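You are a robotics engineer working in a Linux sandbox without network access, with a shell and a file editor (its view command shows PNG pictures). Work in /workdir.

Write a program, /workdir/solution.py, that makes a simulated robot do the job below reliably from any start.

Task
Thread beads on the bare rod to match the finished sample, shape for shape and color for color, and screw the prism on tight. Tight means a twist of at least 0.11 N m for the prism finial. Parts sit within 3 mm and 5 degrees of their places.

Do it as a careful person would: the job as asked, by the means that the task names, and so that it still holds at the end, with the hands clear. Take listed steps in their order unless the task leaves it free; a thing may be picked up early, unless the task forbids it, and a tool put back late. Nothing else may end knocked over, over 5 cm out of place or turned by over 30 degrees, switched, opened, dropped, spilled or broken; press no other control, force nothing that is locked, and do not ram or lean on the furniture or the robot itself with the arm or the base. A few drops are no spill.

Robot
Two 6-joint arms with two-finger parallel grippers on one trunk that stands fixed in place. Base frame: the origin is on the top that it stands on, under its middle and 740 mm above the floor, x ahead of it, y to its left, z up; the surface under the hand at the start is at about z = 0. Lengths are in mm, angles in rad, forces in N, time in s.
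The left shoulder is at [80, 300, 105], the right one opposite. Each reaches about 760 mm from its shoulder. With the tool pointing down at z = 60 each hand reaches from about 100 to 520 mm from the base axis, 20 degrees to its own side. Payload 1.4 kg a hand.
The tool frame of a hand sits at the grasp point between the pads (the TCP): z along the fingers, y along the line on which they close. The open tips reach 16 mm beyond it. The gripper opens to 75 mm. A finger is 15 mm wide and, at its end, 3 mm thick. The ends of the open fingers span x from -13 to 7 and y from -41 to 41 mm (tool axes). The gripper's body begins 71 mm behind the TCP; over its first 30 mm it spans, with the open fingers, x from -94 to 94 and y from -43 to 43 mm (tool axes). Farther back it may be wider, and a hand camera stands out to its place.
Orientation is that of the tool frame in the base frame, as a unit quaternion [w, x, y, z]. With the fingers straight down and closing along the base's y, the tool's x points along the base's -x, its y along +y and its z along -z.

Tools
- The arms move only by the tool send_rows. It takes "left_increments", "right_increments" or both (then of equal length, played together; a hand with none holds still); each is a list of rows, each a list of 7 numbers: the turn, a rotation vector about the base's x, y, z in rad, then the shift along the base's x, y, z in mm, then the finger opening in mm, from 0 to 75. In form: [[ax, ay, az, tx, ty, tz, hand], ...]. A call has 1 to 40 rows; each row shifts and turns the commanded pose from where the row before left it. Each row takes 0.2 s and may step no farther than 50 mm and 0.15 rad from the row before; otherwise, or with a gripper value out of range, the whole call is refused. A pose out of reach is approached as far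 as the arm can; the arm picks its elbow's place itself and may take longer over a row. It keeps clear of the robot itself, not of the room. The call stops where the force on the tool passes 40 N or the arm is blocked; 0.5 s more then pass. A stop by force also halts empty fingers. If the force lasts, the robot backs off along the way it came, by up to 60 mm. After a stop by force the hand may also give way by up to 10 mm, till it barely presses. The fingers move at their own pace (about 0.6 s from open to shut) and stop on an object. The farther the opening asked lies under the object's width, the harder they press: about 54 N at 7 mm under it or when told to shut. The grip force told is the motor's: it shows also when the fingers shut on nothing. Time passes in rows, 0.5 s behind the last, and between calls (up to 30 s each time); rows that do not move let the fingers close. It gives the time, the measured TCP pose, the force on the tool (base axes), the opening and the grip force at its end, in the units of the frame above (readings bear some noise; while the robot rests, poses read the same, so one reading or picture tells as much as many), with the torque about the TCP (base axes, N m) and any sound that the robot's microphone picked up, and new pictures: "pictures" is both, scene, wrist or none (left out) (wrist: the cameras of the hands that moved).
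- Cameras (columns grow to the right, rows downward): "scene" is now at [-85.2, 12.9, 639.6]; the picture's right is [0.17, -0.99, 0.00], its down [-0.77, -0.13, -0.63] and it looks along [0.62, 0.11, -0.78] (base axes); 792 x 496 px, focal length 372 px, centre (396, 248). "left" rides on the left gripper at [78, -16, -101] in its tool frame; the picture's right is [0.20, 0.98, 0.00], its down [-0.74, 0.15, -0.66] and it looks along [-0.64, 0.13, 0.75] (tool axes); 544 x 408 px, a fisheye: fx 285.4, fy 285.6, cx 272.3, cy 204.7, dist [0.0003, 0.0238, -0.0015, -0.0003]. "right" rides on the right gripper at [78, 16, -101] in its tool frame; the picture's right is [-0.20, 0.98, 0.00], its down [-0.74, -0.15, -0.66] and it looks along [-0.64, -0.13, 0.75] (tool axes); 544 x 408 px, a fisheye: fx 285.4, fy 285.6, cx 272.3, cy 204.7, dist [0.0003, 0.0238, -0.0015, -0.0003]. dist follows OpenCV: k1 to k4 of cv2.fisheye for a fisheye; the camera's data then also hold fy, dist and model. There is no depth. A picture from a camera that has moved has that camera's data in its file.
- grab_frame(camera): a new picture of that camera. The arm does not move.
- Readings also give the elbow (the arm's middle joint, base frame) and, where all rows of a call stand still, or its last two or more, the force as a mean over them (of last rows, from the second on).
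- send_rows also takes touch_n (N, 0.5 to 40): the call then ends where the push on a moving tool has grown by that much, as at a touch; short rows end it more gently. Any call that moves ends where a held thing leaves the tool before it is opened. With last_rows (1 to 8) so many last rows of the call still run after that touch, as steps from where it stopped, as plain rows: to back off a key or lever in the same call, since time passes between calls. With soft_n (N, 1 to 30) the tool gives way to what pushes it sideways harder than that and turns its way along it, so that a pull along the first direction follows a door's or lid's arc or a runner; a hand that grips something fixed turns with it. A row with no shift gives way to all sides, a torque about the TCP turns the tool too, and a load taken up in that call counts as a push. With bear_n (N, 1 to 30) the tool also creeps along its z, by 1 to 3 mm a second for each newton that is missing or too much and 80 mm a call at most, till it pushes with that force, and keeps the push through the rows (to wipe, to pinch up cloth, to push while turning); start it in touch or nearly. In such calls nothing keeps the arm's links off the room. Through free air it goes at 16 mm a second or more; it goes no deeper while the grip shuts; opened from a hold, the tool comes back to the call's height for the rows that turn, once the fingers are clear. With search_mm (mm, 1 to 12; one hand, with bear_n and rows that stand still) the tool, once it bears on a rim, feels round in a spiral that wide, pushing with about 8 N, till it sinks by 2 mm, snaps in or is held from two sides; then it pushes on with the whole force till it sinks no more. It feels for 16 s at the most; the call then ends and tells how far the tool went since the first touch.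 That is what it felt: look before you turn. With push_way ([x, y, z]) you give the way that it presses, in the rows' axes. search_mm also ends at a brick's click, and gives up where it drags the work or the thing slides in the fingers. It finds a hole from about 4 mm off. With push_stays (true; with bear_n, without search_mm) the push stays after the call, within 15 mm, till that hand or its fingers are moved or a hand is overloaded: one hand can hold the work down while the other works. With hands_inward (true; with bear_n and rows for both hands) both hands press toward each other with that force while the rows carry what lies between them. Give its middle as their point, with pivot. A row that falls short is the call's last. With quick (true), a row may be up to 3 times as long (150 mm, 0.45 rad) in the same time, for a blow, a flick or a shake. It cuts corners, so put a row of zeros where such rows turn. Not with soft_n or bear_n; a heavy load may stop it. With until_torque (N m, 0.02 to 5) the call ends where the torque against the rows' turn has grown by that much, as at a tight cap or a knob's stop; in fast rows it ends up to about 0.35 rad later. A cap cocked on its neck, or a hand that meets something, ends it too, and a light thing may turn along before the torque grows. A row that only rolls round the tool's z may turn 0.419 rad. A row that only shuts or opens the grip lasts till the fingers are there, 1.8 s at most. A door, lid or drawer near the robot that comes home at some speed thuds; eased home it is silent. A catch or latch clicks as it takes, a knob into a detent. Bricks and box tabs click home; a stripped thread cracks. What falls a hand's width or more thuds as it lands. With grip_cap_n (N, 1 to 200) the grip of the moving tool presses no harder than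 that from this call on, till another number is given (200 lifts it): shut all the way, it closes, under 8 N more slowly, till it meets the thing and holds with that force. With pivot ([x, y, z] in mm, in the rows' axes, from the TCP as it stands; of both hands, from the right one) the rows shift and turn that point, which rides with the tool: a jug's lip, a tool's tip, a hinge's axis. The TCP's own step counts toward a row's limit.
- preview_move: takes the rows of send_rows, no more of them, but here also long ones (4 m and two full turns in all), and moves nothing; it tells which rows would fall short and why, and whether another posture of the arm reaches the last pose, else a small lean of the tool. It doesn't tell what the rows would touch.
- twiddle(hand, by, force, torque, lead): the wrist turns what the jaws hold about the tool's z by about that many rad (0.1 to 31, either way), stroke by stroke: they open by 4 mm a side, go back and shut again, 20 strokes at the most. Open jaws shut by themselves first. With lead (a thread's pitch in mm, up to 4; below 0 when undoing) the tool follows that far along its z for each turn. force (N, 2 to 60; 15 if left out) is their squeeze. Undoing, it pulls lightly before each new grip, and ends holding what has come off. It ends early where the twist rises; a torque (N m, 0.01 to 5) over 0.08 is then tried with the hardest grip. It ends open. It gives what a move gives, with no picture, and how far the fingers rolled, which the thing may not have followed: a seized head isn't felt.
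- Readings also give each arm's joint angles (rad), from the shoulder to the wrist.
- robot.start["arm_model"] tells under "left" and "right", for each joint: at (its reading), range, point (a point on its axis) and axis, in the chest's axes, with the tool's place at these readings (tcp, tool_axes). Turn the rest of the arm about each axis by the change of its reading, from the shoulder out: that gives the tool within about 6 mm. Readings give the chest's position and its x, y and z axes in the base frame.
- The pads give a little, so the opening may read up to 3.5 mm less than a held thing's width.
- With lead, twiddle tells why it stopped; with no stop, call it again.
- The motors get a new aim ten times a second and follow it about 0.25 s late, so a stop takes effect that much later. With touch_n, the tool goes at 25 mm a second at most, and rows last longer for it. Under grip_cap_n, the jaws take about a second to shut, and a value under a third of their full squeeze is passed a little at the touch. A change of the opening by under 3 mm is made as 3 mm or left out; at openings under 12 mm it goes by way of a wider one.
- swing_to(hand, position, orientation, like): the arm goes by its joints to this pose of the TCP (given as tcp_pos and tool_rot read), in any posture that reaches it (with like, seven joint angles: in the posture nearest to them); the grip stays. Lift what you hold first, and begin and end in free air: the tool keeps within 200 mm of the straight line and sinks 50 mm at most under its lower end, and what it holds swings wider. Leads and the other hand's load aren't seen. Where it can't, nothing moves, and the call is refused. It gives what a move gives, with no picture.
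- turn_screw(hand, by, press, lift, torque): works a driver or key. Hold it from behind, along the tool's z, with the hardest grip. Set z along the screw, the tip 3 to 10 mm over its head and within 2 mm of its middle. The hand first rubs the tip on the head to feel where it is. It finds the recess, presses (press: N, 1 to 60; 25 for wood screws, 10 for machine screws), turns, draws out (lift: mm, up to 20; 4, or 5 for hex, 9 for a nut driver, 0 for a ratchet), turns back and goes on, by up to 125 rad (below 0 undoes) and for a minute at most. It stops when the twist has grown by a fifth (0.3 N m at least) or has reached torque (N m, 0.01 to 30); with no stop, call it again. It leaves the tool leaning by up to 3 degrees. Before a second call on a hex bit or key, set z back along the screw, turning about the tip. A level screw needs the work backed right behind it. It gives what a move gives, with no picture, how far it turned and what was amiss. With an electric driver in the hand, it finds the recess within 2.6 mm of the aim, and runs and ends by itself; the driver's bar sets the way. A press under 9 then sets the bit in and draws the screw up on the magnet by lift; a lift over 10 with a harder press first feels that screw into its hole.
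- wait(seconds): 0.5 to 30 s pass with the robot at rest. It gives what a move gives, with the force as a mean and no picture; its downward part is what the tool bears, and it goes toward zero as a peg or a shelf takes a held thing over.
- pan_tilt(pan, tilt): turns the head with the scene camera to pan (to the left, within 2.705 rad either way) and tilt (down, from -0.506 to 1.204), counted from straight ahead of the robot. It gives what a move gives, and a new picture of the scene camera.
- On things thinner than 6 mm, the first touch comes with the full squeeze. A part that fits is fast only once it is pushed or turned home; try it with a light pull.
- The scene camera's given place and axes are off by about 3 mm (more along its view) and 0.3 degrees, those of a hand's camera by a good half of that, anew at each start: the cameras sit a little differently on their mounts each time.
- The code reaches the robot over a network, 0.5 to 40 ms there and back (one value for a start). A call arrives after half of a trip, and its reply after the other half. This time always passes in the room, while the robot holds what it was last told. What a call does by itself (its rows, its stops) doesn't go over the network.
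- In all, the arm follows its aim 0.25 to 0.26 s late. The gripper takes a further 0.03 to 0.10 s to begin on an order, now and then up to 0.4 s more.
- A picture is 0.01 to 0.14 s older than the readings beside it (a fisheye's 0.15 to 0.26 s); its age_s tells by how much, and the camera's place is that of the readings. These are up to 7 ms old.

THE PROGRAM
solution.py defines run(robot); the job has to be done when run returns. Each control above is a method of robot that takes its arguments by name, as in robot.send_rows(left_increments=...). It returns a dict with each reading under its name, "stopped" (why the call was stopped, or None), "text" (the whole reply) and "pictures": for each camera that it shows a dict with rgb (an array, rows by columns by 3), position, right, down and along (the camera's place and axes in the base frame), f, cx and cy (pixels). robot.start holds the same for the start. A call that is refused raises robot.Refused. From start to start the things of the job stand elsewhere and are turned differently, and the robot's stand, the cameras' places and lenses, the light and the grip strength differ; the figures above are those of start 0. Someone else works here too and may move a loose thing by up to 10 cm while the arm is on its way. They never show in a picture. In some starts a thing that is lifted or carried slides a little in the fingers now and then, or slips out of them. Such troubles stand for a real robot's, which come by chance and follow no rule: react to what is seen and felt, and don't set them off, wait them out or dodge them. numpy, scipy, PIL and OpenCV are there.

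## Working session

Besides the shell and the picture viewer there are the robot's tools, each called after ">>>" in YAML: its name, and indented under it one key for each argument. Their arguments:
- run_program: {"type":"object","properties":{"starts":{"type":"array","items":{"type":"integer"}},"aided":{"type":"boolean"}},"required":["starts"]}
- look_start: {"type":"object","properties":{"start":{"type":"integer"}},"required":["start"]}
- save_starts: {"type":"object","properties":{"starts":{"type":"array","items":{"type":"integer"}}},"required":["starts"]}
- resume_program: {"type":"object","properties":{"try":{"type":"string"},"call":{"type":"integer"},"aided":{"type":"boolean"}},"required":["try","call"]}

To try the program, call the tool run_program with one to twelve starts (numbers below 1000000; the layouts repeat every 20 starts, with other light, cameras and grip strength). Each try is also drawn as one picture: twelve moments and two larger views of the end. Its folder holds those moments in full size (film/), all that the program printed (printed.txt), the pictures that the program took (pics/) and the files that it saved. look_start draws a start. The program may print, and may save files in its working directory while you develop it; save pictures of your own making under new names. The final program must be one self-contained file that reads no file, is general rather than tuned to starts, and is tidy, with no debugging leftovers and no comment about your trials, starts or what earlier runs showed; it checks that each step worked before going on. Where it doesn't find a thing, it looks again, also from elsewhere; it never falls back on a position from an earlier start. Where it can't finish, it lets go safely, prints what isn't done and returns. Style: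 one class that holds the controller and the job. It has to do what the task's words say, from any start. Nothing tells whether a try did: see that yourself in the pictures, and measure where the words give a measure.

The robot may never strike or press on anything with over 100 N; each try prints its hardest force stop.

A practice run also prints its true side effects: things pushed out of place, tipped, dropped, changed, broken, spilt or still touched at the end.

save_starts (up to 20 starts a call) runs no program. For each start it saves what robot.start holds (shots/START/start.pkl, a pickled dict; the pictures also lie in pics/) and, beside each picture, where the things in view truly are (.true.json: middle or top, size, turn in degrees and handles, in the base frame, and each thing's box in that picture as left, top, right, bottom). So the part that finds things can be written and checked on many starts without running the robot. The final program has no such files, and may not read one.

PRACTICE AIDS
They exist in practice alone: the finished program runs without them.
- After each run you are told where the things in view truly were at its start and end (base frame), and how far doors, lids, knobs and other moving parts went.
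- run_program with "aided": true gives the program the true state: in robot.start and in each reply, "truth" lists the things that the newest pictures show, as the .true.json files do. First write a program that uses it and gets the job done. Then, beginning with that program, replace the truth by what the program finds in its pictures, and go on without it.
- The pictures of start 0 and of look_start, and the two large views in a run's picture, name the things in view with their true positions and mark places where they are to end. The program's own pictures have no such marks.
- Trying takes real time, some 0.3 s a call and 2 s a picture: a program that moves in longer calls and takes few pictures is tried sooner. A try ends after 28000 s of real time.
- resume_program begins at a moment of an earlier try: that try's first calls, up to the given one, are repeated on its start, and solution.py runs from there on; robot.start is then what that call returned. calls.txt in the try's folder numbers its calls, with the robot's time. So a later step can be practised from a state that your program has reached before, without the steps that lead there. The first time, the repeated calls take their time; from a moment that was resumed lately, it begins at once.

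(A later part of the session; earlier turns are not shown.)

```bash
cd /workdir && cat src/g_handling.py | head -420
```

```text
    # ------------------------------------------------------------ choosing and planning

    def wanted(self):
        """The loose thing that goes on the rod next, or None if none is known."""
        slots = self.pattern[len(self.stack):]
        if not slots:
            prisms = [thing for thing in self.loose if thing.kind == "prism"]
            return max(prisms, key=lambda thing: thing.faith + thing.scores["prism"], default=None)
        slots = [slot for slot in slots if slot.colour == slots[0].colour]
        beads = [thing for thing in self.loose if thing.colour == slots[0].colour]
        misfit = np.full((len(slots), len(beads) + len(slots)), 0.15 if self.combed else 0.03)
        for i, slot in enumerate(slots):
            for k, bead in enumerate(beads):
                common = max(slot.scores[shape] + bead.scores[shape] for shape in bead.scores)
                misfit[i, k] = slot.scores[slot.shape] + 0.99 * bead.scores[bead.shape] - common - 0.002 * bead.faith
        choice = linear_sum_assignment(misfit)[1][0]
        return beads[choice] if choice < len(beads) else None

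    def look_at(self, thing):
        """Looks at a loose thing from close by, and from a new side."""
        options = []
        for arm in self.arms:
            q, eyes = self.vantages(arm, thing.p, (160, 320), (30, 60), 25, thing)
            apart = np.subtract.outer(bearing(eyes - thing.p), thing.examined)
            novelty = (np.abs(np.sin(apart)) + 0.5 * np.abs(np.sin(apart / 2))).min(1, initial=1.4)
            merit = novelty - norm(eyes - thing.p) / 400 - unit(eyes - thing.p)[:, 2]
            options += zip(merit, [arm] * len(q), q, bearing(eyes - thing.p))
        if options:
            _, arm, q, side = max(options, key=lambda option: option[0])
            thing.examined.append(side)
            self.park(self.other(arm))
            self.survey(self.look_from(arm, q))

    def examine(self, bead):
        """Looks at a coloured bead till its shape and the way of its hole are plain."""
        for _ in range(6):
            plain = hole_of(bead)[1] > 0.9 and any(weight > 0.5 for weight, _ in bead.fits.values())
            if plain or len(bead.examined) >= 5 or not any(bead is thing for thing in self.loose):
                return
            self.look_at(bead)

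    def seek(self):
        """The thing that goes on next; the hands' cameras comb the table if the head does not see it."""
        colours = [slot.colour for slot in self.pattern[len(self.stack):][:1] if slot.colour in HUES]
        spots = [stand.p * LEVEL + 100 * unit(stand.p * LEVEL) + 13 * UP for stand in (self.rod, self.sample)]
        spots += [np.array([x, y, 13.0]) for x in (330, 540, 120) for y in (120, -120, 370, -370)]
        for spot in spots:
            for arm in sorted(self.arms, key=lambda arm: norm(arm.base - spot)):
                for bead in self.loose:
                    if bead.colour in colours:
                        self.examine(bead)
                if self.combed or self.wanted() is not None:
                    return self.wanted()
                self.park(self.other(arm))
                q, eyes = self.vantages(arm, spot, (220, 420), (35, 85), 30)
                if len(q):
                    self.survey(self.look_from(arm, q[np.argmax(unit(eyes - spot)[:, 2])]))
        self.combed = True
        return self.seek()

    def rod_heading(self, arm, load):
        """The best heading at which this arm can put its load on the rod, and its merit (-inf if there is none)."""
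        headings = bearing(self.rod.p - arm.base) + np.arange(-70, 71, 5) * DEG
        gaps = np.array([[-10 if load.thing.kind == "prism" else -50], [HOVER], [CLEAR]])
        q = solve(arm, *pose_on_rod(load, headings, self.rod_tip(), gaps))
        free, gap = slack(arm, q).min(0), clearance(arm, q, self.room(arm, self.rod, parked=True), 50).min(0)
        across = np.abs(np.sin(headings - bearing(self.rod.p - self.other(arm).base)))
        merit = np.where((free > 0.01) & (gap > 12), 10 * np.minimum(free, 0.2) + np.minimum(gap, 40) / 20 + across
                         - 0.7 * np.abs(q[1, :, 4]), -np.inf)
        return headings[np.argmax(merit)], merit.max()

    def over_table(self, arm, p, R, room, opening):
        """For tool poses at the table: the postures above them, and their merit (-inf where the way is barred)."""
        q = solve(arm, *raised(p, R, [[0], [LIFT / 2], [LIFT]]))
        free, gap = slack(arm, q).min(0), np.full(len(p), -1.0)
        gap[free > 0.01] = clearance(arm, q[:, free > 0.01], room, opening, tips_down=True).min(0)
        failures = sum(np.exp(-norm(q[2] - posture) / 0.7) for posture in arm.failed)
        return q[2], np.where(gap > 0, 10 * np.minimum(free, 0.15) + 1.5 * np.sqrt(np.clip(gap, 0, 18))
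                              - 0.7 * np.abs(q[0, :, 4]) - 0.3 * np.abs(q[0, :, 5]) - 5 * failures, -np.inf)

    def grasps(self, arm, thing, room):
        """The ways in which an arm can take a thing, best first."""
        if lying(thing):
            headings = bearing(thing.R[:, 2]) + np.arange(0, 360, 180 if thing.kind == "prism" else 90) * DEG
            leans = np.arange(-45, 46, 7.5)
        else:
            sides = SHAPES[thing.shape].sides
            headings = bearing(thing.R[:, 0]) + (np.arange(sides) + 0.5) * 2 * np.pi / sides
            leans = np.array([-30, -15, 0, 15, 30, 34, 38, 42, 45, 47])
        offsets = [0, NUT_MIDDLE - 2] if thing.kind == "prism" else [0]
        heading, lean, offset = combinations(headings, leans * DEG, offsets)
        R = attitude(heading, lean)
        p = thing.p + np.outer(offset, thing.R[:, 2]) - R @ PAD
        p[:, 2] = np.maximum(p[:, 2], thing.p[2] - extent(thing, UP) / 2 + 1.5 - (R @ TIP_CORNERS.T)[:, 2].min(1))
        opening = extent(thing, R[..., 1]).max() + 15
        above, merit = self.over_table(arm, p, R, room, opening)
        merit += 2 * np.exp(-norm((above - arm.q) * JOINT_LEVERS) / 40) - lying(thing) * np.abs(lean + 0.4) + offset / 6
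        return [SimpleNamespace(arm=arm, p=p[i], R=R[i], above=above[i], merit=merit[i], opening=opening,
                                load=make_load(thing, p[i], R[i])) for i in np.argsort(-merit) if merit[i] > -np.inf]

    def permitted(self, grasp):
        """Whether the robot, which keeps clear of itself, would take the hand all the way down to a grasp."""
        if self.from_body(grasp.p) > BODY_ZONE:
            return True
        arm = grasp.arm
        for q in solve(arm, *raised(grasp.p, grasp.R, [0, LIFT / 2, LIFT])):
            points, _, axes = chain(arm, np.linspace(arm.q, q, 5)[1:])
            poses = [arm.command, *zip(points[:, 6], axes)]
            rows = [np.r_[difference(b, a), min(75, grasp.opening + 6)].tolist() for a, b in zip(poses, poses[1:])]
            if "last pose" in self.robot.preview_move(**{arm.side + "_increments": rows})["text"]:
                return False
        return True

    def direct_grasp(self, thing, known_as):
        """The best grasp with which a thing can go straight to the rod, or None."""
        options = []
        for arm in self.arms:
            at_rod = {}
            for grasp in self.grasps(arm, thing, self.room(arm, known_as, parked=True)):
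                key = tuple(np.round(grasp.load.R[:, 2], 2))
                if key not in at_rod:
                    at_rod[key] = self.rod_heading(arm, grasp.load)[1] if grasp.load.tries else -np.inf
                grasp.merit += at_rod[key]
                if grasp.merit > -np.inf:
                    options.append(grasp)
        return next(filter(self.permitted, sorted(options, key=lambda grasp: -grasp.merit)), None)

    def handy_place(self, arm, load):
        """A free place to put a load down, if possible one from which it can go straight to the rod."""
        room = self.room(arm, load.thing, parked=True)
        spots = self.random.uniform([130, -330, 0], [480, 330, 0], (4000, 3))
        space = np.minimum(block_gaps(spots, room.blocks), 70) * (self.from_body(spots) > BODY_ZONE)
        spots, space = spots[space > 40][:500] + extent(load.thing, UP) / 2 * UP, space[space > 40][:500]
        R = attitude(bearing(spots - arm.base) + self.random.uniform(-2, 2, len(spots)), load.lean)
        p = spots - R @ load.p
        above, merit = self.over_table(arm, p, R, room, load.width + 15)
        merit, places = merit + space / 15, []
        for i in self.random.permutation(np.argsort(-merit)[:min(120, np.isfinite(merit).sum())])[:40]:
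            moved = make_thing(load.thing.kind, load.thing.colour, spots[i], R[i] @ load.rest_axes)
            moved.shape, moved.scores = load.thing.shape, load.thing.scores
            then = self.direct_grasp(moved, load.thing)
            places.append(SimpleNamespace(p=p[i], R=R[i], above=above[i], thing=moved, useful=then is not None,
                                          merit=merit[i] + (then.merit if then else -10)))
            if sum(place.useful for place in places) == 8:
                break
        return max(places, key=lambda place: place.merit, default=None)

    def plan_grasp(self, thing):
        """The grasp that takes a thing to the rod or, where none does so well, to a handier place; or None."""
        best = self.direct_grasp(thing, thing)
        if best is not None and best.merit > 6.5:
            return best
        for arm in self.arms:
            grasp = next(filter(self.permitted, self.grasps(arm, thing, self.room(arm, thing, parked=True))), None)
            if grasp:
                place = self.handy_place(arm, grasp.load)
                grasp.merit -= 0 if place and place.useful else 20
                if place and (best is None or grasp.merit > best.merit):
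                    best, grasp.load.tries = grasp, 0
        return best

    # ------------------------------------------------------------ taking and putting down

    def approach(self):
        """Brings a hand over the next thing and makes sure of it from close by; gives the grasp."""
        for attempt in range(8):
            thing = self.seek()
            if thing is None:
                break
            grasp = self.plan_grasp(thing)
            if grasp is None:
                self.look_at(thing)
                raise RuntimeError(f"no hand can get at {name_of(thing)}")
            arm, posture = grasp.arm, grasp.above
            self.park(self.other(arm))
            view = self.look_from(arm, posture, grasp.opening)
            self.survey(view)
            if view.key not in thing.fits and not self.sight_loose(view, thing, 14, 0.5):
                self.forget(thing)
                self.overview()
            elif (self.seek() if attempt < 4 else self.wanted()) is thing:
                grasp = self.plan_grasp(thing)
                if grasp and grasp.arm is arm and norm((grasp.above - arm.q) * JOINT_LEVERS) < 90:
                    return grasp
                if attempt in (2, 3):
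                    arm.failed.append(posture)
        raise RuntimeError("the next piece was not found")

    def take(self, grasp):
        arm, thing = grasp.arm, grasp.load.thing
        arm.opening = float(grasp.opening)
        self.travel(arm, grasp.above)
        for height, tolerance in ((32, 2), (6, 1.5), (0, 0.9)):
            p, R = raised(grasp.p, grasp.R, height)
            if not self.glide(arm, p, R, 10) or norm(arm.p - p) > 9 or self.settle(arm, p, R, tolerance, 3) > 5:
                break
        else:
            self.grip(arm, 0, 40)
            if -7 < arm.width - grasp.load.width < 5:
                self.forget(thing)
                arm.load = grasp.load
                arm.load.p = (thing.p - arm.p) @ arm.R * [1, 0, 1]
            else:
                self.grip(arm, grasp.opening)
        self.glide(arm, *raised(grasp.p, grasp.R, LIFT))
        if arm.load is None:
            arm.failed.append(grasp.above)
            raise RuntimeError(f"the fingers did not get hold of {name_of(thing)}")
        return arm

    def put_down(self, arm):
        load, arm.load = arm.load, None
        place = self.handy_place(arm, load)
        arm.load = load
        if place is None:
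            raise RuntimeError(f"there is no free place for {name_of(load.thing)}")
        self.travel(arm, place.above)
        self.glide(arm, place.p + 10 * UP, place.R)
        self.settle(arm, place.p + 10 * UP, place.R, 2, 3)
        self.glide(arm, place.p - 2 * UP, place.R, 3)
        arm.load = None
        self.grip(arm, load.width + 15)
        self.loose.append(place.thing)
        self.glide(arm, *raised(place.p, place.R, LIFT))

    # ------------------------------------------------------------ threading

    def watch_from_side(self, holder):
        """Brings the other hand's camera to where it sees the rod's tip across the holder's line of sight."""
        arm, tip = self.other(holder), self.rod_tip()
        q, eyes = self.vantages(arm, tip, (170, 400), (2, 18), 25, self.rod)
        if not len(q):
            raise RuntimeError("there is no place to watch the rod from")
        along = unit((eyes - tip) * LEVEL) @ unit((eye_pose(holder, holder.q)[0] - tip) * LEVEL)
        arm.opening = 75.0
        self.travel(arm, q[np.argmin(norm(eyes - tip) + 300 * (along - 0.15) ** 2)])

    def measure_rod(self, views, tip):
        """Finds the rod's tip in the hands' pictures, and shifts the views to agree on it."""
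        free = ROD_TOP - self.stack_top() - 1
        parts = [rod_part(min(free, length)) for length in (12, 45)]
        if free < 20:
            top = self.stack[-1]
            parts = [(SHAPES[top.shape].vertices @ top.R.T + (top.p[2] - ROD_TOP) * UP, top.colour)]
        rod = fit(views, parts, tip * LEVEL + ROD_TOP * UP, np.eye(3), [4, 4, 0, 0.004, 0.004, 0.1], 10)
        rod = fit(views, parts, rod.p, rod.R, [3, 3, 2, 0.004, 0.004, 0.1], 2)
        for view in views:
            single = fit([view], parts, rod.p, rod.R, [1, 1, 2, 0, 0, 0], 2)
            if single.match < 0.3:
                raise RuntimeError("the rod is not where it stood")
            view.shift = rod.p - single.p
            view.p = view.p + view.shift
        return rod.p if free >= 20 else fit(views, [(rod_part(free)[0], None)], rod.p, rod.R, [0.7, 0.7, 0, 0, 0, 0]).p

    def measure_load(self, arm, views, reach, slides=(0,)):
        """Finds how the load, which may have slid down, sits in the fingers; gives the middle of its lower end."""
        load, thing = arm.load, arm.load.thing
        vertices = NUT if thing.kind == "prism" else SHAPES[thing.shape].vertices
        part = vertices, thing.colour if thing.colour in HUES else None
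        p, R, spread = arm.p + arm.R @ load.p, arm.R @ load.R, [3, 3, 3, 0.015, 0.015, 0.05]
        found = max((fit(views, [part], p - slide * UP, R, spread, reach) for slide in slides),
                    key=lambda found: found.match - 0.005 * norm(found.p - p))
        if found.match < 0.25:
            raise RuntimeError(f"{name_of(thing)} does not show in the fingers")
        load.p, load.R = (found.p - arm.p) @ arm.R, arm.R.T @ found.R
        return found.p - found.R[:, 2] * length_of(thing) / 2

    def enter(self, arm, heading, tip, depth):
        """Lowers the load till it is this deep over the tip; where it sticks in its mouth, pushes straight down."""
        p, R = pose_on_rod(arm.load, heading, tip, 0)
        self.glide(arm, p + 2.5 * UP, R, 3)
        self.settle(arm, p + 2.5 * UP, R, 0.6, 6)
        sunk, entered, push = -2, -2, np.zeros(3)
        while entered < depth and sunk - entered < 14 - 8 * abs(R[2, 2]) and push[2] > -ENTERING_FORCE:
            if entered > 0.8 and sunk - entered > 3:
                push += 0.4 * LEVEL * np.clip(self.reply[arm.side + "_force"], -2, 2) - 0.5 * UP
            else:
                sunk += 2
                self.trim(arm, 0.8 * LEVEL * (push[2] == 0))
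            self.send(arm, 2 * [pressing(arm, solve(arm, p - sunk * UP, R), push)])
            entered = p[2] - arm.p[2]
        self.send(arm, solve(arm, p - (entered + 2) * UP, R))

    def slip_on(self, arm, heading, tip):
        """Steers the load onto the rod by both hands' cameras; gives the rod's tip."""
        load, cameras = arm.load, (arm, self.other(arm))
        prism = load.thing.kind == "prism"
        for _ in range(6):
            views = self.look(*cameras)
            tip = self.measure_rod(views, tip)
            self.measure_load(arm, views, 8)
            self.enter(arm, heading, tip, 5.5 if prism else 7)
            after = self.look(*cameras)
            for view, earlier in zip(after, views):
                view.p = view.p + earlier.shift
            try:
                tip = self.measure_rod(after, tip) if prism else tip
                end = self.measure_load(arm, after, 5) - tip
            except RuntimeError:
                end = np.zeros(3)
            if norm(end[:2]) < 3.5 and end[2] < (-2.5 if prism else -4.5):
                return tip
            self.glide(arm, *pose_on_rod(load, heading, tip, HOVER), 5)
            caught = self.settle(arm, *pose_on_rod(load, heading, tip, HOVER), 3, 2) > HOVER
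            if caught and norm(end[:2]) < 3.5:
                arm.lead *= 0.3
                self.glide(arm, *pose_on_rod(load, heading, tip, -10), 3)
                return tip
        raise RuntimeError(f"{name_of(load.thing)} would not go on the rod")

    def shows_on_rod(self, view, piece):
        if piece.kind == "prism":
            return fit_nut(view, piece.p + 3 * UP).match > 0.35
        base, cue = piece.p - length_of(piece) / 2 * UP, piece.colour if piece.colour in HUES else None
        found = fit_threaded_bead(view, cue, base, piece.shape, 5)
        piece.R = found.R
        return found.match > 0.4 and colour_at([view], found.p) == piece.colour

    def confirm(self, arm, piece):
        """Counts a piece as mounted if it shows on top of the stack from the side."""
        piece.p = self.rod.p * LEVEL + (self.stack_top() + length_of(piece) / 2) * UP
        self.stack.append(piece)
        for arm in (self.other(arm), arm):
            q, eyes = self.vantages(arm, piece.p, (170, 380), (0, 35), 25, self.rod)
            cost = norm(eyes - piece.p) + eyes[:, 2]
            if len(q) and self.shows_on_rod(self.look_from(arm, q[np.argmin(cost)]), piece):
                return
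        self.stack.pop()

    def thread(self, arm):
        """Brings the load to the rod, puts it on and lets go."""
        load, tip = arm.load, self.rod_tip()
        load.tries -= 1
        heading = self.rod_heading(arm, load)[0]
        self.travel(arm, solve(arm, *pose_on_rod(load, heading, tip, CLEAR)))
        self.settle(arm, *pose_on_rod(load, heading, tip, CLEAR), 3)
        views = self.look(arm)
        self.measure_load(arm, views, 5, slides=(0, 6, 12, 18))
        self.measure_rod(views, tip)
        try:
            self.glide(arm, *pose_on_rod(load, heading, tip, HOVER), 5)
            self.settle(arm, *pose_on_rod(load, heading, tip, HOVER), 3, 2)
            self.watch_from_side(arm)
            tip = self.slip_on(arm, heading, tip)
            if load.thing.kind == "bead":
                self.glide(arm, *pose_on_rod(load, heading, tip, max(-50, self.stack_top() + 2 - ROD_TOP)), 6)
            arm.load = None
            self.grip(arm, load.width + 22)
        finally:
            self.glide(arm, *pose_on_rod(load, heading, tip, CLEAR), 15)
            if arm.load is None:
                self.confirm(arm, load.thing)

    def mount_next(self):
        """Puts the next bead, or after the last one the prism, on the rod."""
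        count, reason = len(self.stack), "the next piece did not get onto the rod"
        for arm in self.arms:
            arm.failed = []
        for attempt in range(14):
            self.combed &= attempt % 7 > 0
            try:
                self.overview()
                arm = next((arm for arm in self.arms if arm.load), None) or self.take(self.approach())
                if arm.load.tries:
                    self.thread(arm)
                else:
                    self.put_down(arm)
            except self.troubles as trouble:
                reason = str(trouble)
                print(f"A setback: {reason}.")
            if len(self.stack) > count:
                return
        raise RuntimeError(reason)

    # ------------------------------------------------------------ screwing

    def plan_strokes(self, arm):
        """The merit, the lean and the falling headings of this arm's longest free stroke round the prism, or None."""
        room, plans = self.room(arm, self.rod, parked=True), []
        headings = bearing(self.rod.p - arm.base) - np.arange(-90, 91, 10) * DEG
        for lean in np.arange(45, 81, 5) * DEG:
            p, R = pose_on_prism(self.stack[-1].p, headings, lean)
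            q = solve(arm, np.array([p, p - 55 * R[..., 2]]), R)
            free = (slack(arm, q) > 0.04) & (clearance(arm, q, room, 75) > 18) & (np.abs(q[..., 4]) < 1.15)
            for first, last in zip(*np.triu_indices(len(headings), 2)):
                if last - first < 12 and free[0, first:last + 1].all() and free[1, (first + last + 1) // 2]:
                    merit = last - first - 5 * abs(lean - 60 * DEG) - np.abs(q[0, [first, last], 4]).max()
                    plans.append(SimpleNamespace(arm=arm, merit=merit, lean=lean, headings=headings[first:last + 1],
                                                 postures=q[:, first:last + 1].reshape(-1, 6)))
        return max(plans, key=lambda plan: plan.merit, default=None)

    def plan_hold(self, strokes):
        """The best pose in which the other hand presses both fingertips on the foot, clear of the strokes, or None."""
        arm, uniform, count = self.other(strokes.arm), self.random.uniform, 6000
        room = self.room(arm, foot_top=FOOT_TOP - 20)
        swept = arm_balls(strokes.arm, strokes.postures[::2], 75)
        room.balls = swept[:, :len(LINK_BALLS) + len(HAND_BALLS)].reshape(-1, 4)
        for opening in (60, 44, 28, 4):
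            lean = uniform(0, 1.05, count)
            R = attitude(bearing(self.rod.p - arm.base) + self.random.normal(0, 0.9, count), lean)
            leeway = FOOT_HALF - 10 - np.abs(R[..., 1] @ self.rod.R) * opening / 2
            spots = np.sin(uniform(-np.pi, np.pi, (count, 3))) * leeway * LEVEL @ self.rod.R.T
            p = self.rod.p + spots - R @ TIP_CORNERS[0]
            above, merit = self.over_table(arm, p, R, room, opening)
            best = np.argmax(merit - norm(spots) / 15 - 2 * lean)
            if merit[best] > -np.inf:
                return SimpleNamespace(arm=arm, p=p[best], R=R[best], above=above[best], opening=opening)
        return None

    def bear_down(self, arm, q, forces):
        self.send(arm, [pressing(arm, q, -force * UP) for force in forces])

    def hold_foot(self, hold):
        """Presses on the foot, which would otherwise turn along before the prism is tight."""
        arm = hold.arm
        arm.opening = float(hold.opening)
        self.travel(arm, hold.above)
        self.glide(arm, hold.p + 8 * UP, hold.R, 10)
        self.settle(arm, hold.p + 8 * UP, hold.R, 1.5, 3)
```

```bash
cd /workdir && sed -n 420,560p src/g_handling.py; cat src/c_paths.py; cat dev/hooks_base.py dev/hooks.py dev/mk.sh dev/ed.py
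```

```text
        self.settle(arm, hold.p + 8 * UP, hold.R, 1.5, 3)
        self.bear_down(arm, solve(arm, hold.p, hold.R), np.linspace(0, HOLDING_FORCE, 16))
        if norm(arm.p - hold.p + 7 * UP) > 18:
            raise RuntimeError("the fingertips did not come to rest on the foot")

    def twist(self, arm, readings=1):
        """The torque on the hand about the rod's axis."""
        twists = [self.reply[arm.side + "_wrist_torque"][2]]
        for _ in range(readings - 1):
            self.read(self.robot.wait(seconds=0.5))
            twists.append(self.reply[arm.side + "_wrist_torque"][2])
        return np.mean(twists)

    def tight(self):
        """Whether the lasting twist has reached its aim, or has long stayed over what is needed."""
        return np.mean(self.twists[-2:]) > AIMED_TWIST or min(self.twists[-5:]) > TIGHT_TWIST

    def circle(self, arm, middles, headings, lean):
        postures = np.vstack([arm.q, solve(arm, *pose_on_prism(middles, headings, lean))])
        if not self.follow(arm, postures, 25):
            raise RuntimeError("the hand was stopped on its way round the prism")

    def sight_prism(self, arm, middle):
        found = fit_nut(*self.look(arm), middle)
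        if found.match < 0.3:
            raise RuntimeError("the prism does not show on the rod")
        return found.p

    def stroke(self, plan, middles, idle):
        """Grips the prism, turns it in small steps while feeling its twist, and lets go."""
        arm, headings = plan.arm, plan.headings
        self.grip(arm, 0)
        if not 24 < arm.width < 38:
            raise RuntimeError("the fingers did not get hold of the prism")
        done, last = 0.0, len(headings) - 1
        while done < last and not self.tight():
            steps = np.linspace(done, min(last, done + (0.7 if max(self.twists[-2:]) > SEATING_TWIST else 2.8)), 4)[1:]
            way, done = interpolate(steps, np.arange(last + 1), np.c_[middles, headings, idle]), steps[-1]
            self.circle(arm, way[:, :3], way[:, 3], plan.lean)
            self.twists.append(self.twist(arm) - way[-1, 4])
            if self.twists[-1] > SEATING_TWIST:
                self.read(self.robot.wait(seconds=2.5))
                self.twists[-1] = self.twist(arm, 4) - way[-1, 4]
        self.grip(arm, 70)

    def turn_prism(self, plan):
        """Turns the prism clockwise, stroke by stroke, till the twist shows that it is tight."""
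        arm, lean, headings = plan.arm, plan.lean, plan.headings
        half, middles, idle = len(headings) // 2, np.tile(self.stack[-1].p + 4 * UP, (len(headings), 1)), []
        p, R = pose_on_prism(middles[half], headings[half], lean)
        arm.opening = 70.0
        self.travel(arm, solve(arm, p - 55 * R[:, 2], R))
        try:
            self.glide(arm, p, R, 10)
            self.circle(arm, middles[half::-1], headings[half::-1], lean)
            for i, heading in enumerate(headings):
                self.circle(arm, middles[i], heading, lean)
                idle.append(self.twist(arm, 3))
                middles[i:] = self.sight_prism(arm, middles[i])
            idle = np.polyval(np.polyfit(headings[1:], idle[1:], 1), headings)
            middles = np.vander(headings, 3) @ np.polyfit(headings, middles, 2)
            for _ in range(int(9 * 2 * np.pi / np.ptp(headings))):
                self.circle(arm, middles[::-1], headings[::-1], lean)
                middles += self.sight_prism(arm, middles[0]) - middles[0]
                self.settle(arm, *pose_on_prism(middles[0], headings[0], lean), 1.2, 3)
                self.stroke(plan, middles, idle)
                if self.tight():
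                    return
            raise RuntimeError("the prism does not get tight")
        finally:
            self.grip(arm, 70)
            here = np.argmin(np.abs(wrap(headings - bearing(arm.R[:, 2]))))
            way = np.linspace(here, half, abs(half - here) + 1).astype(int)
            self.circle(arm, middles[way], headings[way], lean)
            self.glide(arm, p - 55 * R[:, 2], R, 10)

    def screw(self):
        """Screws the prism tight with one hand while the other holds the foot."""
        self.overview()
        self.stack[-1].p[:2] = self.rod.p[:2]
        plans = [(plan, self.plan_hold(plan)) for plan in map(self.plan_strokes, self.arms) if plan]
        plans = [(plan, hold) for plan, hold in plans if hold]
        if not plans:
            raise RuntimeError("the hands have no room to hold the foot and turn the prism")
        plan, hold = max(plans, key=lambda pair: pair[0].merit + pair[1].opening / 10)
        try:
            self.hold_foot(hold)
            self.turn_prism(plan)
        finally:
            if norm(hold.arm.p - hold.p) < LIFT / 2:
                self.bear_down(hold.arm, hold.arm.q, np.linspace(HOLDING_FORCE, 0, 12))
                self.glide(hold.arm, *raised(hold.p, hold.R, LIFT), 10)

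    # ------------------------------------------------------------ the whole job

    def persist(self, attempts, step, *arguments):
        """Takes a step again after a setback, so many times in all."""
        for _ in range(attempts - 1):
            try:
                return step(*arguments)
            except self.troubles as trouble:
                print(f"A setback: {trouble}.")
        return step(*arguments)

    def leave(self):
        """Puts down what is still held and takes the hands away."""
        for arm in sorted(self.arms, key=lambda arm: arm.load is not None):
            try:
                if arm.load is not None:
                    self.put_down(arm)
                self.park(arm)
            except self.troubles as trouble:
                print(f"The {arm.side} hand is not clear: {trouble}.")

    def run(self):
        try:
            self.study()
            for _ in range(len(self.pattern) + 1):
                self.mount_next()
            self.persist(4, self.screw)
            print("Done: the beads match the sample and the prism is screwed on tight.")
        except self.troubles as trouble:
            missing = [name_of(bead) for bead in self.pattern[len(self.stack):]] if self.pattern else ["the beads"]
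            missing.append("the prism" if len(self.stack) <= len(self.pattern) else "tightening the prism")
            print(f"Stopped, because {trouble}. Not done: {', '.join(missing)}.")
        finally:
            self.leave()


def run(robot):
    BeadThreader(robot).run()
# ---------------------------------------------------------------- keeping clear of things

# Balls (x, y, z, radius) in the tool's axes; a finger's y counts from its pad.
FINGER_BALLS = np.array([[2, 1.5, 10, 5.5], [1, 2.5, 0, 7], [-10, 2.5, -2, 7], [-2, 5, -18, 11], [-23, 5, -18, 11],
                         [-8, 9, -46, 18], [-48, 9, -46, 22], [-4, 4, -66, 14]])
HAND_BALLS = np.array([[-19, 22, -86, 30], [-19, -22, -86, 30], [-67, 22, -86, 30], [-67, -22, -86, 30],
                       [-80, 26, -68, 16], [-80, -26, -68, 16],
                       [-44, 0, -125, 36], [10, 0, -125, 18], [50, 0, -118, 18], [86, 0, -110, 20]])
# Each ball on the links: its place along the joints, how far it stands out along the fifth axis, its radius.
LINK_BALLS = np.array([[0.3, 0, 48], [1, 0, 55], [1.25, 0, 45], [1.5, 0, 45], [1.75, 0, 50], [2, 0, 68], [2.25, 0, 62],
                       [2.5, 0, 52], [2.75, 0, 52], [3, 0, 52], [4, 0, 56], [4, -72, 42]])
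JOINT_LEVERS = np.array([400, 450, 350, 220, 170, 130])
MARGIN = 22


def block(p, top, radius=0.0, yaw=0.0, half=(0.0, 0.0)):
    """An obstacle: an upright box with rounded sides that stands on the table."""
    return [p[0], p[1], yaw, *half, radius, top]


def in_batches(function, values, size):
    return np.concatenate([function(batch) for batch in np.array_split(values, 1 + len(values) // size)])


def block_gaps(points, blocks):
    x, y, yaw, half_x, half_y, radius, top = np.float32(blocks).reshape(-1, 7).T
    points = np.float32(points)
    dx, dy, over = points[..., :1] - x, points[..., 1:2] - y, points[..., 2:3] - top
    side = np.sqrt(np.maximum(np.abs(dx * np.cos(yaw) + dy * np.sin(yaw)) - half_x, 0) ** 2
                   + np.maximum(np.abs(dy * np.cos(yaw) - dx * np.sin(yaw)) - half_y, 0) ** 2) - radius
    return np.sqrt((np.maximum(side, 0) ** 2 + np.maximum(over, 0) ** 2).min(-1, initial=1e6))


def ball_gaps(balls, others):
    square = (balls[..., :3] ** 2).sum(-1)[..., None] + (others[..., :3] ** 2).sum(-1)[..., None, :]
    square = np.maximum(square - 2 * balls[..., :3] @ inverse(others[..., :3]), 0)
    return (np.sqrt(square) - others[..., None, :, 3]).min(-1, initial=1e3) - balls[..., 3]


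def arm_balls(arm, q, width):
    """Balls (x, y, z, radius) that cover the arm: links, hand, camera, fingers, and last what it holds."""
    points, R = true_chain(arm, q)
    finger = FINGER_BALLS + [0, width / 2, 0, 0]
    hand = HAND_BALLS + np.outer(HAND_BALLS[:, 0] > 30, [0, arm.eye[1], 0, 0])
    load = [] if arm.load is None else [[*arm.load.p, arm.load.size]]
    tool = np.vstack([hand, finger, finger * [1, -1, 1, 1], *load])
    links = np.maximum(1 - np.abs(LINK_BALLS[:, :1] - np.arange(7)), 0) @ points
    links += LINK_BALLS[:, 1:2] * (R @ yawed(-q[..., 5]))[..., None, :, 0]
    centres = np.concatenate([links, points[..., 6:, :] + tool[:, :3] @ inverse(R)], -2)
    return np.concatenate([centres, 0 * centres[..., :1] + np.r_[LINK_BALLS[:, 2], tool[:, 3]][:, None]], -1)


def clearance(arm, q, room, width=None, tips_down=False):
    """The least gap between the arm and the table, the room's blocks, the other arm and itself."""
    if q.size > 6 * 300:
        gaps = in_batches(lambda some: clearance(arm, some, room, width, tips_down), q.reshape(-1, 6), 200)
        return gaps.reshape(q.shape[:-1])
    balls = arm_balls(arm, q, arm.width if width is None else width)
    moving, hand = balls[..., 2:, :], balls[..., len(LINK_BALLS):, :]
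    above = balls[..., 2:len(LINK_BALLS) + len(HAND_BALLS) if tips_down else None, :]
    return np.min([(block_gaps(moving, room.blocks) - moving[..., 3]).min(-1), (above[..., 2] - above[..., 3]).min(-1),
                   ball_gaps(moving, room.balls).min(-1) - 8, ball_gaps(hand, balls[..., :6, :]).min(-1)], axis=0)


def joint_line(start, goal, step=12):
    return np.linspace(start, goal, 2 + int(norm((goal - start) * JOINT_LEVERS) / step))


def find_path(arm, goal, room, random):
    """Postures from the present one to the goal with free, straight lines between them; None if none are found."""
    ends = np.array([arm.q, goal])
    end_gaps, least_slack = clearance(arm, ends, room), min(0, *slack(arm, ends)) - 0.05
    if end_gaps[1] < -3 or slack(arm, goal) < -0.03:
        return None

    def advance(a, b):
        q = joint_line(a, b)
        needed = np.minimum(MARGIN, (end_gaps - 3 + 0.12 * norm((q[:, None] - ends) * JOINT_LEVERS)).min(1))
        free = (clearance(arm, q, room) >= needed) & (slack(arm, q) > least_slack)
        return b if free.all() else q[max(0, np.argmin(free) - 2)]

    def grow(tree, target):
        branch = tree[np.argmin(norm(([branch[-1] for branch in tree] - target) * JOINT_LEVERS))]
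        tree.append(branch + [advance(branch[-1], target)])
        return tree[-1][-1]

    trees = [[[arm.q]], [[goal]]]
    for attempt in range(800):
        detour = min(1, attempt / 20) * random.normal([0, -0.3, -0.2, -0.3, 0, 0], 0.5)
        target = ends.T @ random.dirichlet([0.5, 0.5]) + detour
        reached = grow(trees[attempt % 2], target if attempt else goal)
        if grow(trees[1 - attempt % 2], reached) is reached:
            break
    else:
        return None
    corners = trees[0][-1] + trees[1][-1][::-1]
    path, rest = [arm.q], [q for a, b in zip(corners, corners[1:]) for q in joint_line(a, b, 100)[1:]]
    while rest:
        far = next((i for i in range(len(rest))[::-1] if advance(path[-1], rest[i]) is rest[i]), 0)
        path, rest = path + [rest[far]], rest[far + 1:]
    return path


def hidden(eyes, points, room, short=25):
    """Whether something in the room stands between eye and point, the last stretch before the point aside."""
    way = eyes - points
    if way.size > 3 * 150:
        pairs = np.stack(np.broadcast_arrays(eyes, points), 1)
        return in_batches(lambda some: hidden(some[:, 0], some[:, 1], room, short), pairs, 100)
    steps = np.linspace(short, np.maximum(norm(way) - 35, short), 70, axis=-1)
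    line = points[..., None, :] + steps[..., None] * unit(way)[..., None, :]
    line = np.concatenate([line, 0 * line[..., :1]], -1)
    return ((block_gaps(line, room.blocks) < 2) | (ball_gaps(line, room.balls) < 0)).any(-1)


def _n(j): return f'[{j.robot.n}]'
_wrap('approach', after=lambda j, g: P(_n(j), 'APPROACH', name_of(g.load.thing), g.load.thing.p, 'tilt', round(np.arccos(min(1, abs(g.load.thing.R[2, 2]))) / DEG), g.arm.side, 'lean', round(g.load.lean / DEG), 'merit', round(g.merit, 1), 'relay' * (not g.load.tries)))
_wrap('settle', after=lambda j, r, arm, p, *a: P(_n(j), '  settle', arm.p - p))
_wrap('take', after=lambda j, r, g: P(_n(j), 'TAKEN width', g.arm.width, round(g.load.width, 1), g.arm.load.p))
_wrap('put_down', after=lambda j, r, a: P(_n(j), 'PUT', j.loose[-1].p))
_wrap('measure_rod', after=lambda j, r, views, tip: P(_n(j), '  rod', r, r - tip, [v.shift for v in views], 'm', _M[-len(views):]))
_wrap('measure_load', after=lambda j, r, arm, *a: P(_n(j), '  load', arm.load.p, (arm.R @ arm.load.R[:, 2]) / DEG * LEVEL, 'end', r, 'm', _M[-1]))
_wrap('enter', after=lambda j, r, arm, h, tip, d: P(_n(j), 'ENTER', r, arm.p - pose_on_rod(arm.load, h, tip, 0)[0], 'h', round(h / DEG)))
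_wrap('shows_on_rod', after=lambda j, r, v, piece: P(_n(j), '  SHOWS', r, _M[-1]))
_wrap('sight_prism', after=lambda j, r, arm, m: P(_n(j), '  nut', r, 'm', _M[-1]))
_wrap('turn_prism', before=lambda j, r: (P(_n(j), 'STROKES', r.arm.side, r.lean / DEG, r.headings / DEG)))
_wrap('hold_foot', after=lambda j, r, h: P(_n(j), 'HOLD', h.arm.side, h.opening, h.p - j.rod.p, h.R[:, 2] * 10, 'off', h.arm.p - h.p, j.reply[h.arm.side + '_force']))
_wrap('stroke', before=lambda j, *a: _dump(j, 'stroke', args=a))
_wrap('slip_on')
_wrap('twist', after=lambda j, r, arm, n=1: n > 1 and P(_n(j), '  twist', round(r, 3), round(bearing(arm.R[:, 2]) / DEG)))
for _f in ('thread', 'mount_next', 'travel', 'send', 'plan_grasp', 'overview', 'watch_from_side', 'screw', 'circle'): _wrap(_f)
_wrap('mount_next', after=lambda j, r: (P(_n(j), 'MOUNTED', len(j.stack)), _dump(j, 'mark')))
_M, _fit = [], fit
def fit(*a, **k):
    r = _fit(*a, **k); _M.append(round(float(r.match), 2)); del _M[:-5]; return r
def resumed(r, run, n, tag='mark'):
    d = pickle.load(open(f'/workdir/runs/{run}/st/{n:04d}_{tag}.pkl', 'rb')); j = BeadThreader.__new__(BeadThreader)
    j.__dict__.update(d['state']); j.robot = r; j.troubles = RuntimeError, r.Refused; j.extra = d.get('args'); r.n = n
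    L = pickle.load(open(f'/workdir/runs/{run}/log.pkl', 'rb'))[:n]; r.log = L
    for a in j.arms:
        if not hasattr(a, 'command'):
            s = pickle.load(open(f'/workdir/shots/{run.split("start")[1]}/start.pkl', 'rb')); p, R = tool_reading(s, a.side)
            for name, k, o in L:
                for row in k.get(a.side + '_increments', []): p, R = p + row[3:6], turn(row[:3]) @ R
                if a.side + '_increments' in k and (o['stopped'] or 'out of reach' in o['text']): p, R = tool_reading(o, a.side)
            a.command = p, R; a.lead = difference(a.command, a.aim); P(a.side, 'lead', a.lead * [57, 57, 57, 1, 1, 1])
    j.read(r.start)
    return j
exec(open('/workdir/dev/hooks_base.py').read())
def main(r): BeadThreader(r).run()
#!/bin/sh
# mk.sh dev | final
cd /workdir; cat src/[a-y]_*.py > solution.py
[ "$1" = final ] || cat dev/z_dev.py >> solution.py
python3 -m py_compile solution.py
def ed(f,*pairs):
    f='/workdir/src/'+[x for x in __import__('os').listdir('/workdir/src') if x.startswith(f)][0] if '/' not in f else f
    s=open(f).read()
    for a,b in zip(pairs[::2],pairs[1::2]):
        assert s.count(a)==1,(s.count(a),a)
        s=s.replace(a,b)
    open(f,'w').write(s)
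```

```bash
cd /workdir && cat src/a_geometry.py; cat dev/z_dev.py; cat tmp/map.py
```

```text
"""Threads beads on a bare rod to match a finished sample and screws the prism finial on tight.

Lengths are in mm, angles in rad. A thing's own z runs along its hole.
"""
from functools import lru_cache
from types import SimpleNamespace

import cv2
import numpy as np
from scipy.optimize import linear_sum_assignment
from scipy.spatial.transform import Rotation

# ---------------------------------------------------------------- geometry

UP = np.array([0.0, 0.0, 1.0])
LEVEL = np.array([1.0, 1.0, 0.0])
DEG = np.pi / 180


def norm(v):
    return np.linalg.norm(v, axis=-1)


def unit(v):
    return v / (norm(v)[..., None] + 1e-12)


def wrap(angle, period=2 * np.pi):
    return (angle + period / 2) % period - period / 2


def bearing(v):
    return np.arctan2(v[..., 1], v[..., 0])


def apply(R, v):
    return (R @ np.asarray(v, float)[..., None])[..., 0]


def inverse(R):
    return np.swapaxes(R, -1, -2)


def turn(vector):
    vector = np.array(vector, float)
    return Rotation.from_rotvec(vector.reshape(-1, 3)).as_matrix().reshape(*vector.shape, 3)


def turn_vector(R):
    return Rotation.from_matrix(np.array(R).reshape(-1, 3, 3)).as_rotvec().reshape(R.shape[:-1])


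def difference(pose, start):
    """The turn and the shift that lead from one pose (p, R) to another."""
    return np.r_[turn_vector(pose[1] @ start[1].T), pose[0] - start[0]]


def yawed(angle):
    return turn(np.multiply.outer(angle, UP))


def pitched(angle):
    return turn(np.multiply.outer(angle, [0, 1, 0]))


def attitude(heading, lean):
    """Tool axes with level jaws: lean 0 points down, a positive lean points out along the heading."""
    return yawed(heading) @ pitched(np.pi - lean)


def combinations(*values):
    return [grid.ravel() for grid in np.meshgrid(*values, indexing="ij")]


def interpolate(at, along, values):
    return np.stack([np.interp(at, along, column) for column in values.T], -1)


# ---------------------------------------------------------------- the arms

AXES = np.eye(3)[[2, 1, 1, 1, 0, 2]]
LINKS = np.array([[20, 0, 105], [0, 0, 264], [-60, 0, 245], [0, 0, 74], [0, 0, 0], [44, 0, 166.3]])
READINGS = [0, 1, 3, 4, 5, 6]
UPRIGHT_READING = np.array([0, 0, 0, 0, np.pi / 2, 0])
BACKLASH, MOST_SKEW = 0.00225, 0.15
STIFFNESS = np.array([80e3, 80e3, 80e3, 10e3, 10e3, 10e3])

# What parts an arm's true pose from its readings: joint offsets (6), shift (3) and tilt (2) of the frame that it
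# works in, shift (3) and turn (3) of its camera on the mount, and sag under its own weight (7).
ERROR_MEAN = np.r_[np.zeros(6), 3, 0, -2, 0, -0.013, np.zeros(6), 0.0005, 0.002, 0.005, 0.01, 0.003, 0.002, 0.001]
ERROR_SPREAD = np.r_[0.015, 0.02, 0.025, 0.06, 0.04, 0.09, 7, 5, 5, 0.008, 0.014, 2, 2, 2, 0.003, 0.003, 0.003,
                     0.0004, 0.0015, 0.002, 0.005, 0.002, 0.001, 0.002]
HEAD_ERROR_SPREAD = np.array([3, 3, 5, 0.005, 0.005, 0.005])


def picture_pose(picture):
    u, _, v = np.linalg.svd(np.array([picture["right"], picture["down"], picture["along"]], float).T)
    return np.array(picture["position"], float), u @ v


def tool_reading(reply, side):
    w, x, y, z = reply[side + "_tool_rot"]
    return np.array(reply[side + "_tcp_pos"], float), Rotation.from_quat([x, y, z, w]).as_matrix()


def make_arm(start, side):
    """An arm's model and state. Its command is its aim plus a lead that makes up for the soft joints."""
    model = start["arm_model"][side]
    mirror = np.sign(model["axis"][0][2])
    signs = np.array([mirror, 1, 1, 1, mirror, mirror])
    limits = np.sort(signs * (np.array(model["range"])[READINGS].T - UPRIGHT_READING), axis=0)
    p, R = tool_reading(start, side)
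    eye, axes = picture_pose(start["pictures"][side])
    return SimpleNamespace(
        side=side, signs=signs, base=LEVEL * np.add(model["point"][0], start["chest position"]),
        low=np.maximum(limits[0] + 0.04, [-1.9, -1.0, 0.45, -2, -1.35, -3]),
        high=np.minimum(limits[1] - 0.04, [1.9, 2, 2.7, 2, 1.35, 3]),
        eye=R.T @ (eye - p), eye_axes=R.T @ axes, errors=ERROR_MEAN.copy(),
        parked=np.array([0.35 * np.sign(p[1]), -0.62, 1.65, 0.6, 0, 0]),
        q=np.zeros(6), play=0.0, aim=(p, R), command=(p, R), lead=np.zeros(6),
        opening=75.0, width=75.0, load=None, failed=[])


def chain(arm, q):
    """The points of the joints and the TCP, the joints' axes and the tool's axes, as the robot reads them."""
    turns = turn(q[..., None] * AXES)
    R, points, axes = np.eye(3), [arm.base + 0 * q[..., :3]], []
    for i in range(6):
        R = R @ turns[..., i, :, :]
        axes.append(R @ AXES[i])
        points.append(points[-1] + R @ LINKS[i])
    return np.stack(points, -2), np.stack(axes, -2), R


def sag(e, points, axes, R):
    """How far each joint gives under the arm's weight without its reading showing it."""
    middles = np.concatenate([(points[..., 1:4, :] + points[..., 2:5, :]) / 2,
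                              points[..., 6:, :] + (R @ [-44, 0, -113])[..., None, :]], -2)
    weights = np.array([13.7, 9.8, 4.5, 9.8]) * (np.arange(6)[:, None] <= [1, 2, 3, 5])
    torque = np.cross(weights @ middles - weights.sum(1)[:, None] * points[..., :6, :], axes)[..., 2] / 1000
    torque[..., 5] = np.cross(R[..., 0], axes[..., 5, :])[..., 2]
    return torque * np.r_[0, e[17:21], e[23]] + np.tanh(torque / 0.1) * np.r_[0, 0, 0, e[21:23], 0]


def skew(e, points, axes):
    """The joints' share in the shift and tilt of the arm's frame; the shift mostly makes up for the wrist's offset."""
    tcp, tilt = points[..., 6:, :], np.r_[e[9:11], 0]
    shift = e[6:9] + e[3] * np.array([210, 0, -45]) + np.cross(tilt, tcp - points[..., :1, :])
    wanted = np.concatenate([shift, 0 * shift + 1000 * tilt], -1)
    J = np.concatenate([np.cross(axes, tcp - points[..., :6, :]), 1000 * axes], -1)
    shares = (J @ np.linalg.solve(inverse(J) @ J + np.eye(6), inverse(wanted)))[..., 0]
    return shares / np.maximum(1, np.abs(shares).max(-1, keepdims=True) / MOST_SKEW)


def deflection(arm, q):
    """How far the joints truly stand from their readings."""
    points, axes, R = chain(arm, q)
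    return arm.errors[:6] + sag(arm.errors, points, axes, R) + skew(arm.errors, points, axes)


def true_chain(arm, q, play=0.0):
    points, _, R = chain(arm, q + deflection(arm, q) + np.multiply.outer(play, np.eye(6)[0]))
    return points, R


def true_pose(arm, q, play=0.0):
    points, R = true_chain(arm, q, play)
    return points[..., 6, :], R


def eye_pose(arm, q, play=0.0):
    p, R = true_pose(arm, q, play)
    return p + R @ (arm.eye + arm.errors[11:14]), R @ turn(arm.errors[14:17]) @ arm.eye_axes


def ideal_joints(arm, p, R):
    wrist = p - R @ LINKS[5] - arm.base
    swing = bearing(wrist)
    M = yawed(-swing) @ R
    pitch = np.arctan2(-M[..., 2, 2], M[..., 0, 2]) + np.pi / 2
    out = norm(wrist[..., :2]) - LINKS[0, 0] - LINKS[3, 2] * np.sin(pitch)
    up = wrist[..., 2] - LINKS[0, 2] - LINKS[3, 2] * np.cos(pitch)
    upper, fore = norm(LINKS[1:3])
    bend = np.arccos(np.clip((out ** 2 + up ** 2 - upper ** 2 - fore ** 2) / (2 * upper * fore), -1, 1))
    shoulder = np.arctan2(out, up) - np.arctan2(fore * np.sin(bend), upper + fore * np.cos(bend))
    elbow = bend - np.arctan2(LINKS[2, 0], LINKS[2, 2])
    return np.stack([swing, shoulder, elbow, pitch - shoulder - elbow, -np.arcsin(np.clip(M[..., 1, 2], -1, 1)),
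                     np.arctan2(M[..., 1, 0], M[..., 1, 1])], -1)


def solve(arm, p, R):
    """The readings at which the tool truly has this pose."""
    q = ideal = ideal_joints(arm, p, R)
    for gain in (1, 1, 0.6, 0.6, 0.6, 0.6):
        q = q + gain * (ideal - deflection(arm, q) - q)
    return q


def slack(arm, q):
    """How far the joints are from a limit, or the wrist from the first joint's axis; below 0 is out of reach."""
    pitch = np.cumsum(q[..., 1:4], -1)
    wrist = np.sin(pitch) @ LINKS[1:4, 2] + np.cos(pitch) @ LINKS[1:4, 0]
    return np.minimum(np.minimum(q - arm.low, arm.high - q).min(-1), (wrist - 70) / 200)


def pressing(arm, q, force):
    """The command at which the soft joints, held at q, press on something with this force."""
    points, axes, _ = chain(arm, q)
    return q + np.cross(axes, points[6] - points[:6]) @ force / STIFFNESS


def read_joints(arm, reply):
    """The joint readings, sharpened by the finer reading of the TCP."""
    q = arm.signs * (np.array(reply[arm.side + "_joint angles"])[READINGS] - UPRIGHT_READING)
    points, axes, _ = chain(arm, q)
    J = np.cross(axes, points[6] - points[:6])
    return q + J @ np.linalg.solve(J.T @ J + 250 ** 2 * np.eye(3), tool_reading(reply, arm.side)[0] - points[6])




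import pickle, time, os, traceback, copy
np.set_printoptions(precision=1, suppress=True, linewidth=170)
_OUT = open('out.txt', 'a')
def P(*a): print(*a, file=_OUT, flush=True)
class _Robot:
    def __init__(s, r): s.r, s.start, s.Refused, s.n, s.log, s.T = r, r.start, r.Refused, 0, [], {}; s.keep(r.start)
    def keep(s, o):
        seen = {}
        for t in o.get('truth') or []: seen.setdefault(t['name'], []).append(t)
        s.T.update(seen)
    def __getattr__(s, name):
        def call(**k):
            o = getattr(s.r, name)(**k); s.n += 1; s.keep(o)
            s.pics = {**s.__dict__.get('pics', {}), **(o.get('pictures') or {})}
            s.log.append((name, k, {a: (b if a != 'pictures' else list(b)) for a, b in o.items()}))
            ex = [l for l in o['text'].split('\n') if not l.startswith(('right_', 'left_', 'chest', 'head', 't:', 'left joints', 'right joints', 'taken', 'picture', 'waited', 'stops so far'))]
            if ex and name not in ('grab_frame', 'preview_move'): P(f'  [{s.n}] TEXT', ex)
            return o
        return call
def _state(j): return {k: v for k, v in j.__dict__.items() if k not in ('robot', 'reply', 'troubles')}
def _wrap(name, before=None, after=None):
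    f = getattr(BeadThreader, name, None)
    if f is None: return
    def g(j, *a, **k):
        if before: before(j, *a)
        try: r = f(j, *a, **k)
        except RuntimeError as e:
            if not getattr(e, 'told', 0): e.told = 1; P(f'  [{j.robot.n}] !! {name}: {e}')
            raise
        if after: after(j, r, *a)
        return r
    setattr(BeadThreader, name, g)
def _dump(j, tag, **extra):
    os.makedirs('st', exist_ok=True); pickle.dump(dict(state=_state(j), truth=j.robot.T, reply={k: v for k, v in j.reply.items() if k != 'pictures'}, **extra), open(f'st/{j.robot.n:04d}_{tag}.pkl', 'wb'))
def _looked(j, views, *c):
    _dump(j, 'look', views=[{k: v for k, v in vars(w).items() if k != 'image'} for w in views], png=[cv2.imencode('.png', j.robot.pics[w.camera.side]['rgb'])[1] for w in views])
_wrap('look', after=_looked)
def _surveyed(j, r, view):
    res = []
    for t in [j.rod, j.sample] + j.loose:
        for (k, dz), s in t.sights.items():
            if k == view.key: res.append(norm(unit(t.p + s.offset - view.p) @ view.R - s.way) * view.f[0])
    P(f'[{j.robot.n}] t={j.reply["t"]:.0f} survey {view.camera.side} eye {view.p.round()} n={len(res)} res {np.sort(res)[::-1][:3]} med {np.median(res) if res else 0:.2f} loose {len(j.loose)} former {len(j.former)}')
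_wrap('survey', after=_surveyed)
def _studied(j, r):
    P('pattern', [(b.colour, b.shape, round(float(np.diff(sorted(list(b.scores.values()) + [0])[-2:])[0]), 2)) for b in j.pattern])
    P('loose', [(t.colour, t.shape, t.p.round().tolist()[:2], t.faith) for t in j.loose]); _dump(j, 'mark')
_wrap('study', after=_studied)
exec(open('/workdir/dev/hooks.py').read())
def run(robot):
    r = _Robot(robot); t0 = time.time()
    try: main(r)
    except Exception: P(traceback.format_exc()); print(traceback.format_exc()[-600:])
    finally:
        pickle.dump(r.log, open('log.pkl', 'wb')); P('calls', r.n, 'real', round(time.time() - t0), 'cpu', round(time.process_time()))
exec(open('dev/load.py').read())
BeadThreader.permitted=lambda s,g:True
def can_drag(j,t):
    for arm in j.arms:
        room=j.room(arm,t,parked=True); n=400
        R=attitude(j.random.uniform(-np.pi,np.pi,n),j.random.uniform(-1,1.1,n))
        p=t.p+(extent(t,UP)/2)*UP-R@[2,0,16]
        if np.isfinite(j.over_table(arm,p,R,room,0)[1]).any(): return True
    return False
ims=[]
for run in sys.argv[1:]:
    j,_=restore(sorted(glob.glob(f'runs/{run}/st/*_mark.pkl'))[5]); rng=np.random.default_rng(0)
    im=np.full((440,660,3),255,np.uint8); px=lambda p:(int(330-p[1]/2),int(380-p[0]/2))
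    B=j.room(parked=True).blocks+[block(a.base,100,45) for a in j.arms]
    G=table_grid(4,5).reshape(-1,3)
    for p in G[block_gaps(G,B)<=0]: cv2.circle(im,px(p),1,(150,150,150),-1)
    S=rng.uniform([-60,-600,12],[700,600,12],(12000,3)); g=block_gaps(S,B); S=np.r_[S[(g>12)&(g<14)][:260],S[g>20][:300]]
    for p in S:
        t=make_thing('bead','green',p,rest_poses('barrel',yawed(rng.uniform(0,6.3))[0])[0]); t.shape='barrel'
        ok=any(j.grasps(a,t,j.room(a,t,parked=True)) for a in j.arms)
        cv2.circle(im,px(p),4,(0,160,0) if ok else (0,200,255) if can_drag(j,t) else (0,0,255),-1)
    ims.append(im)
sheet(ims,2)
```

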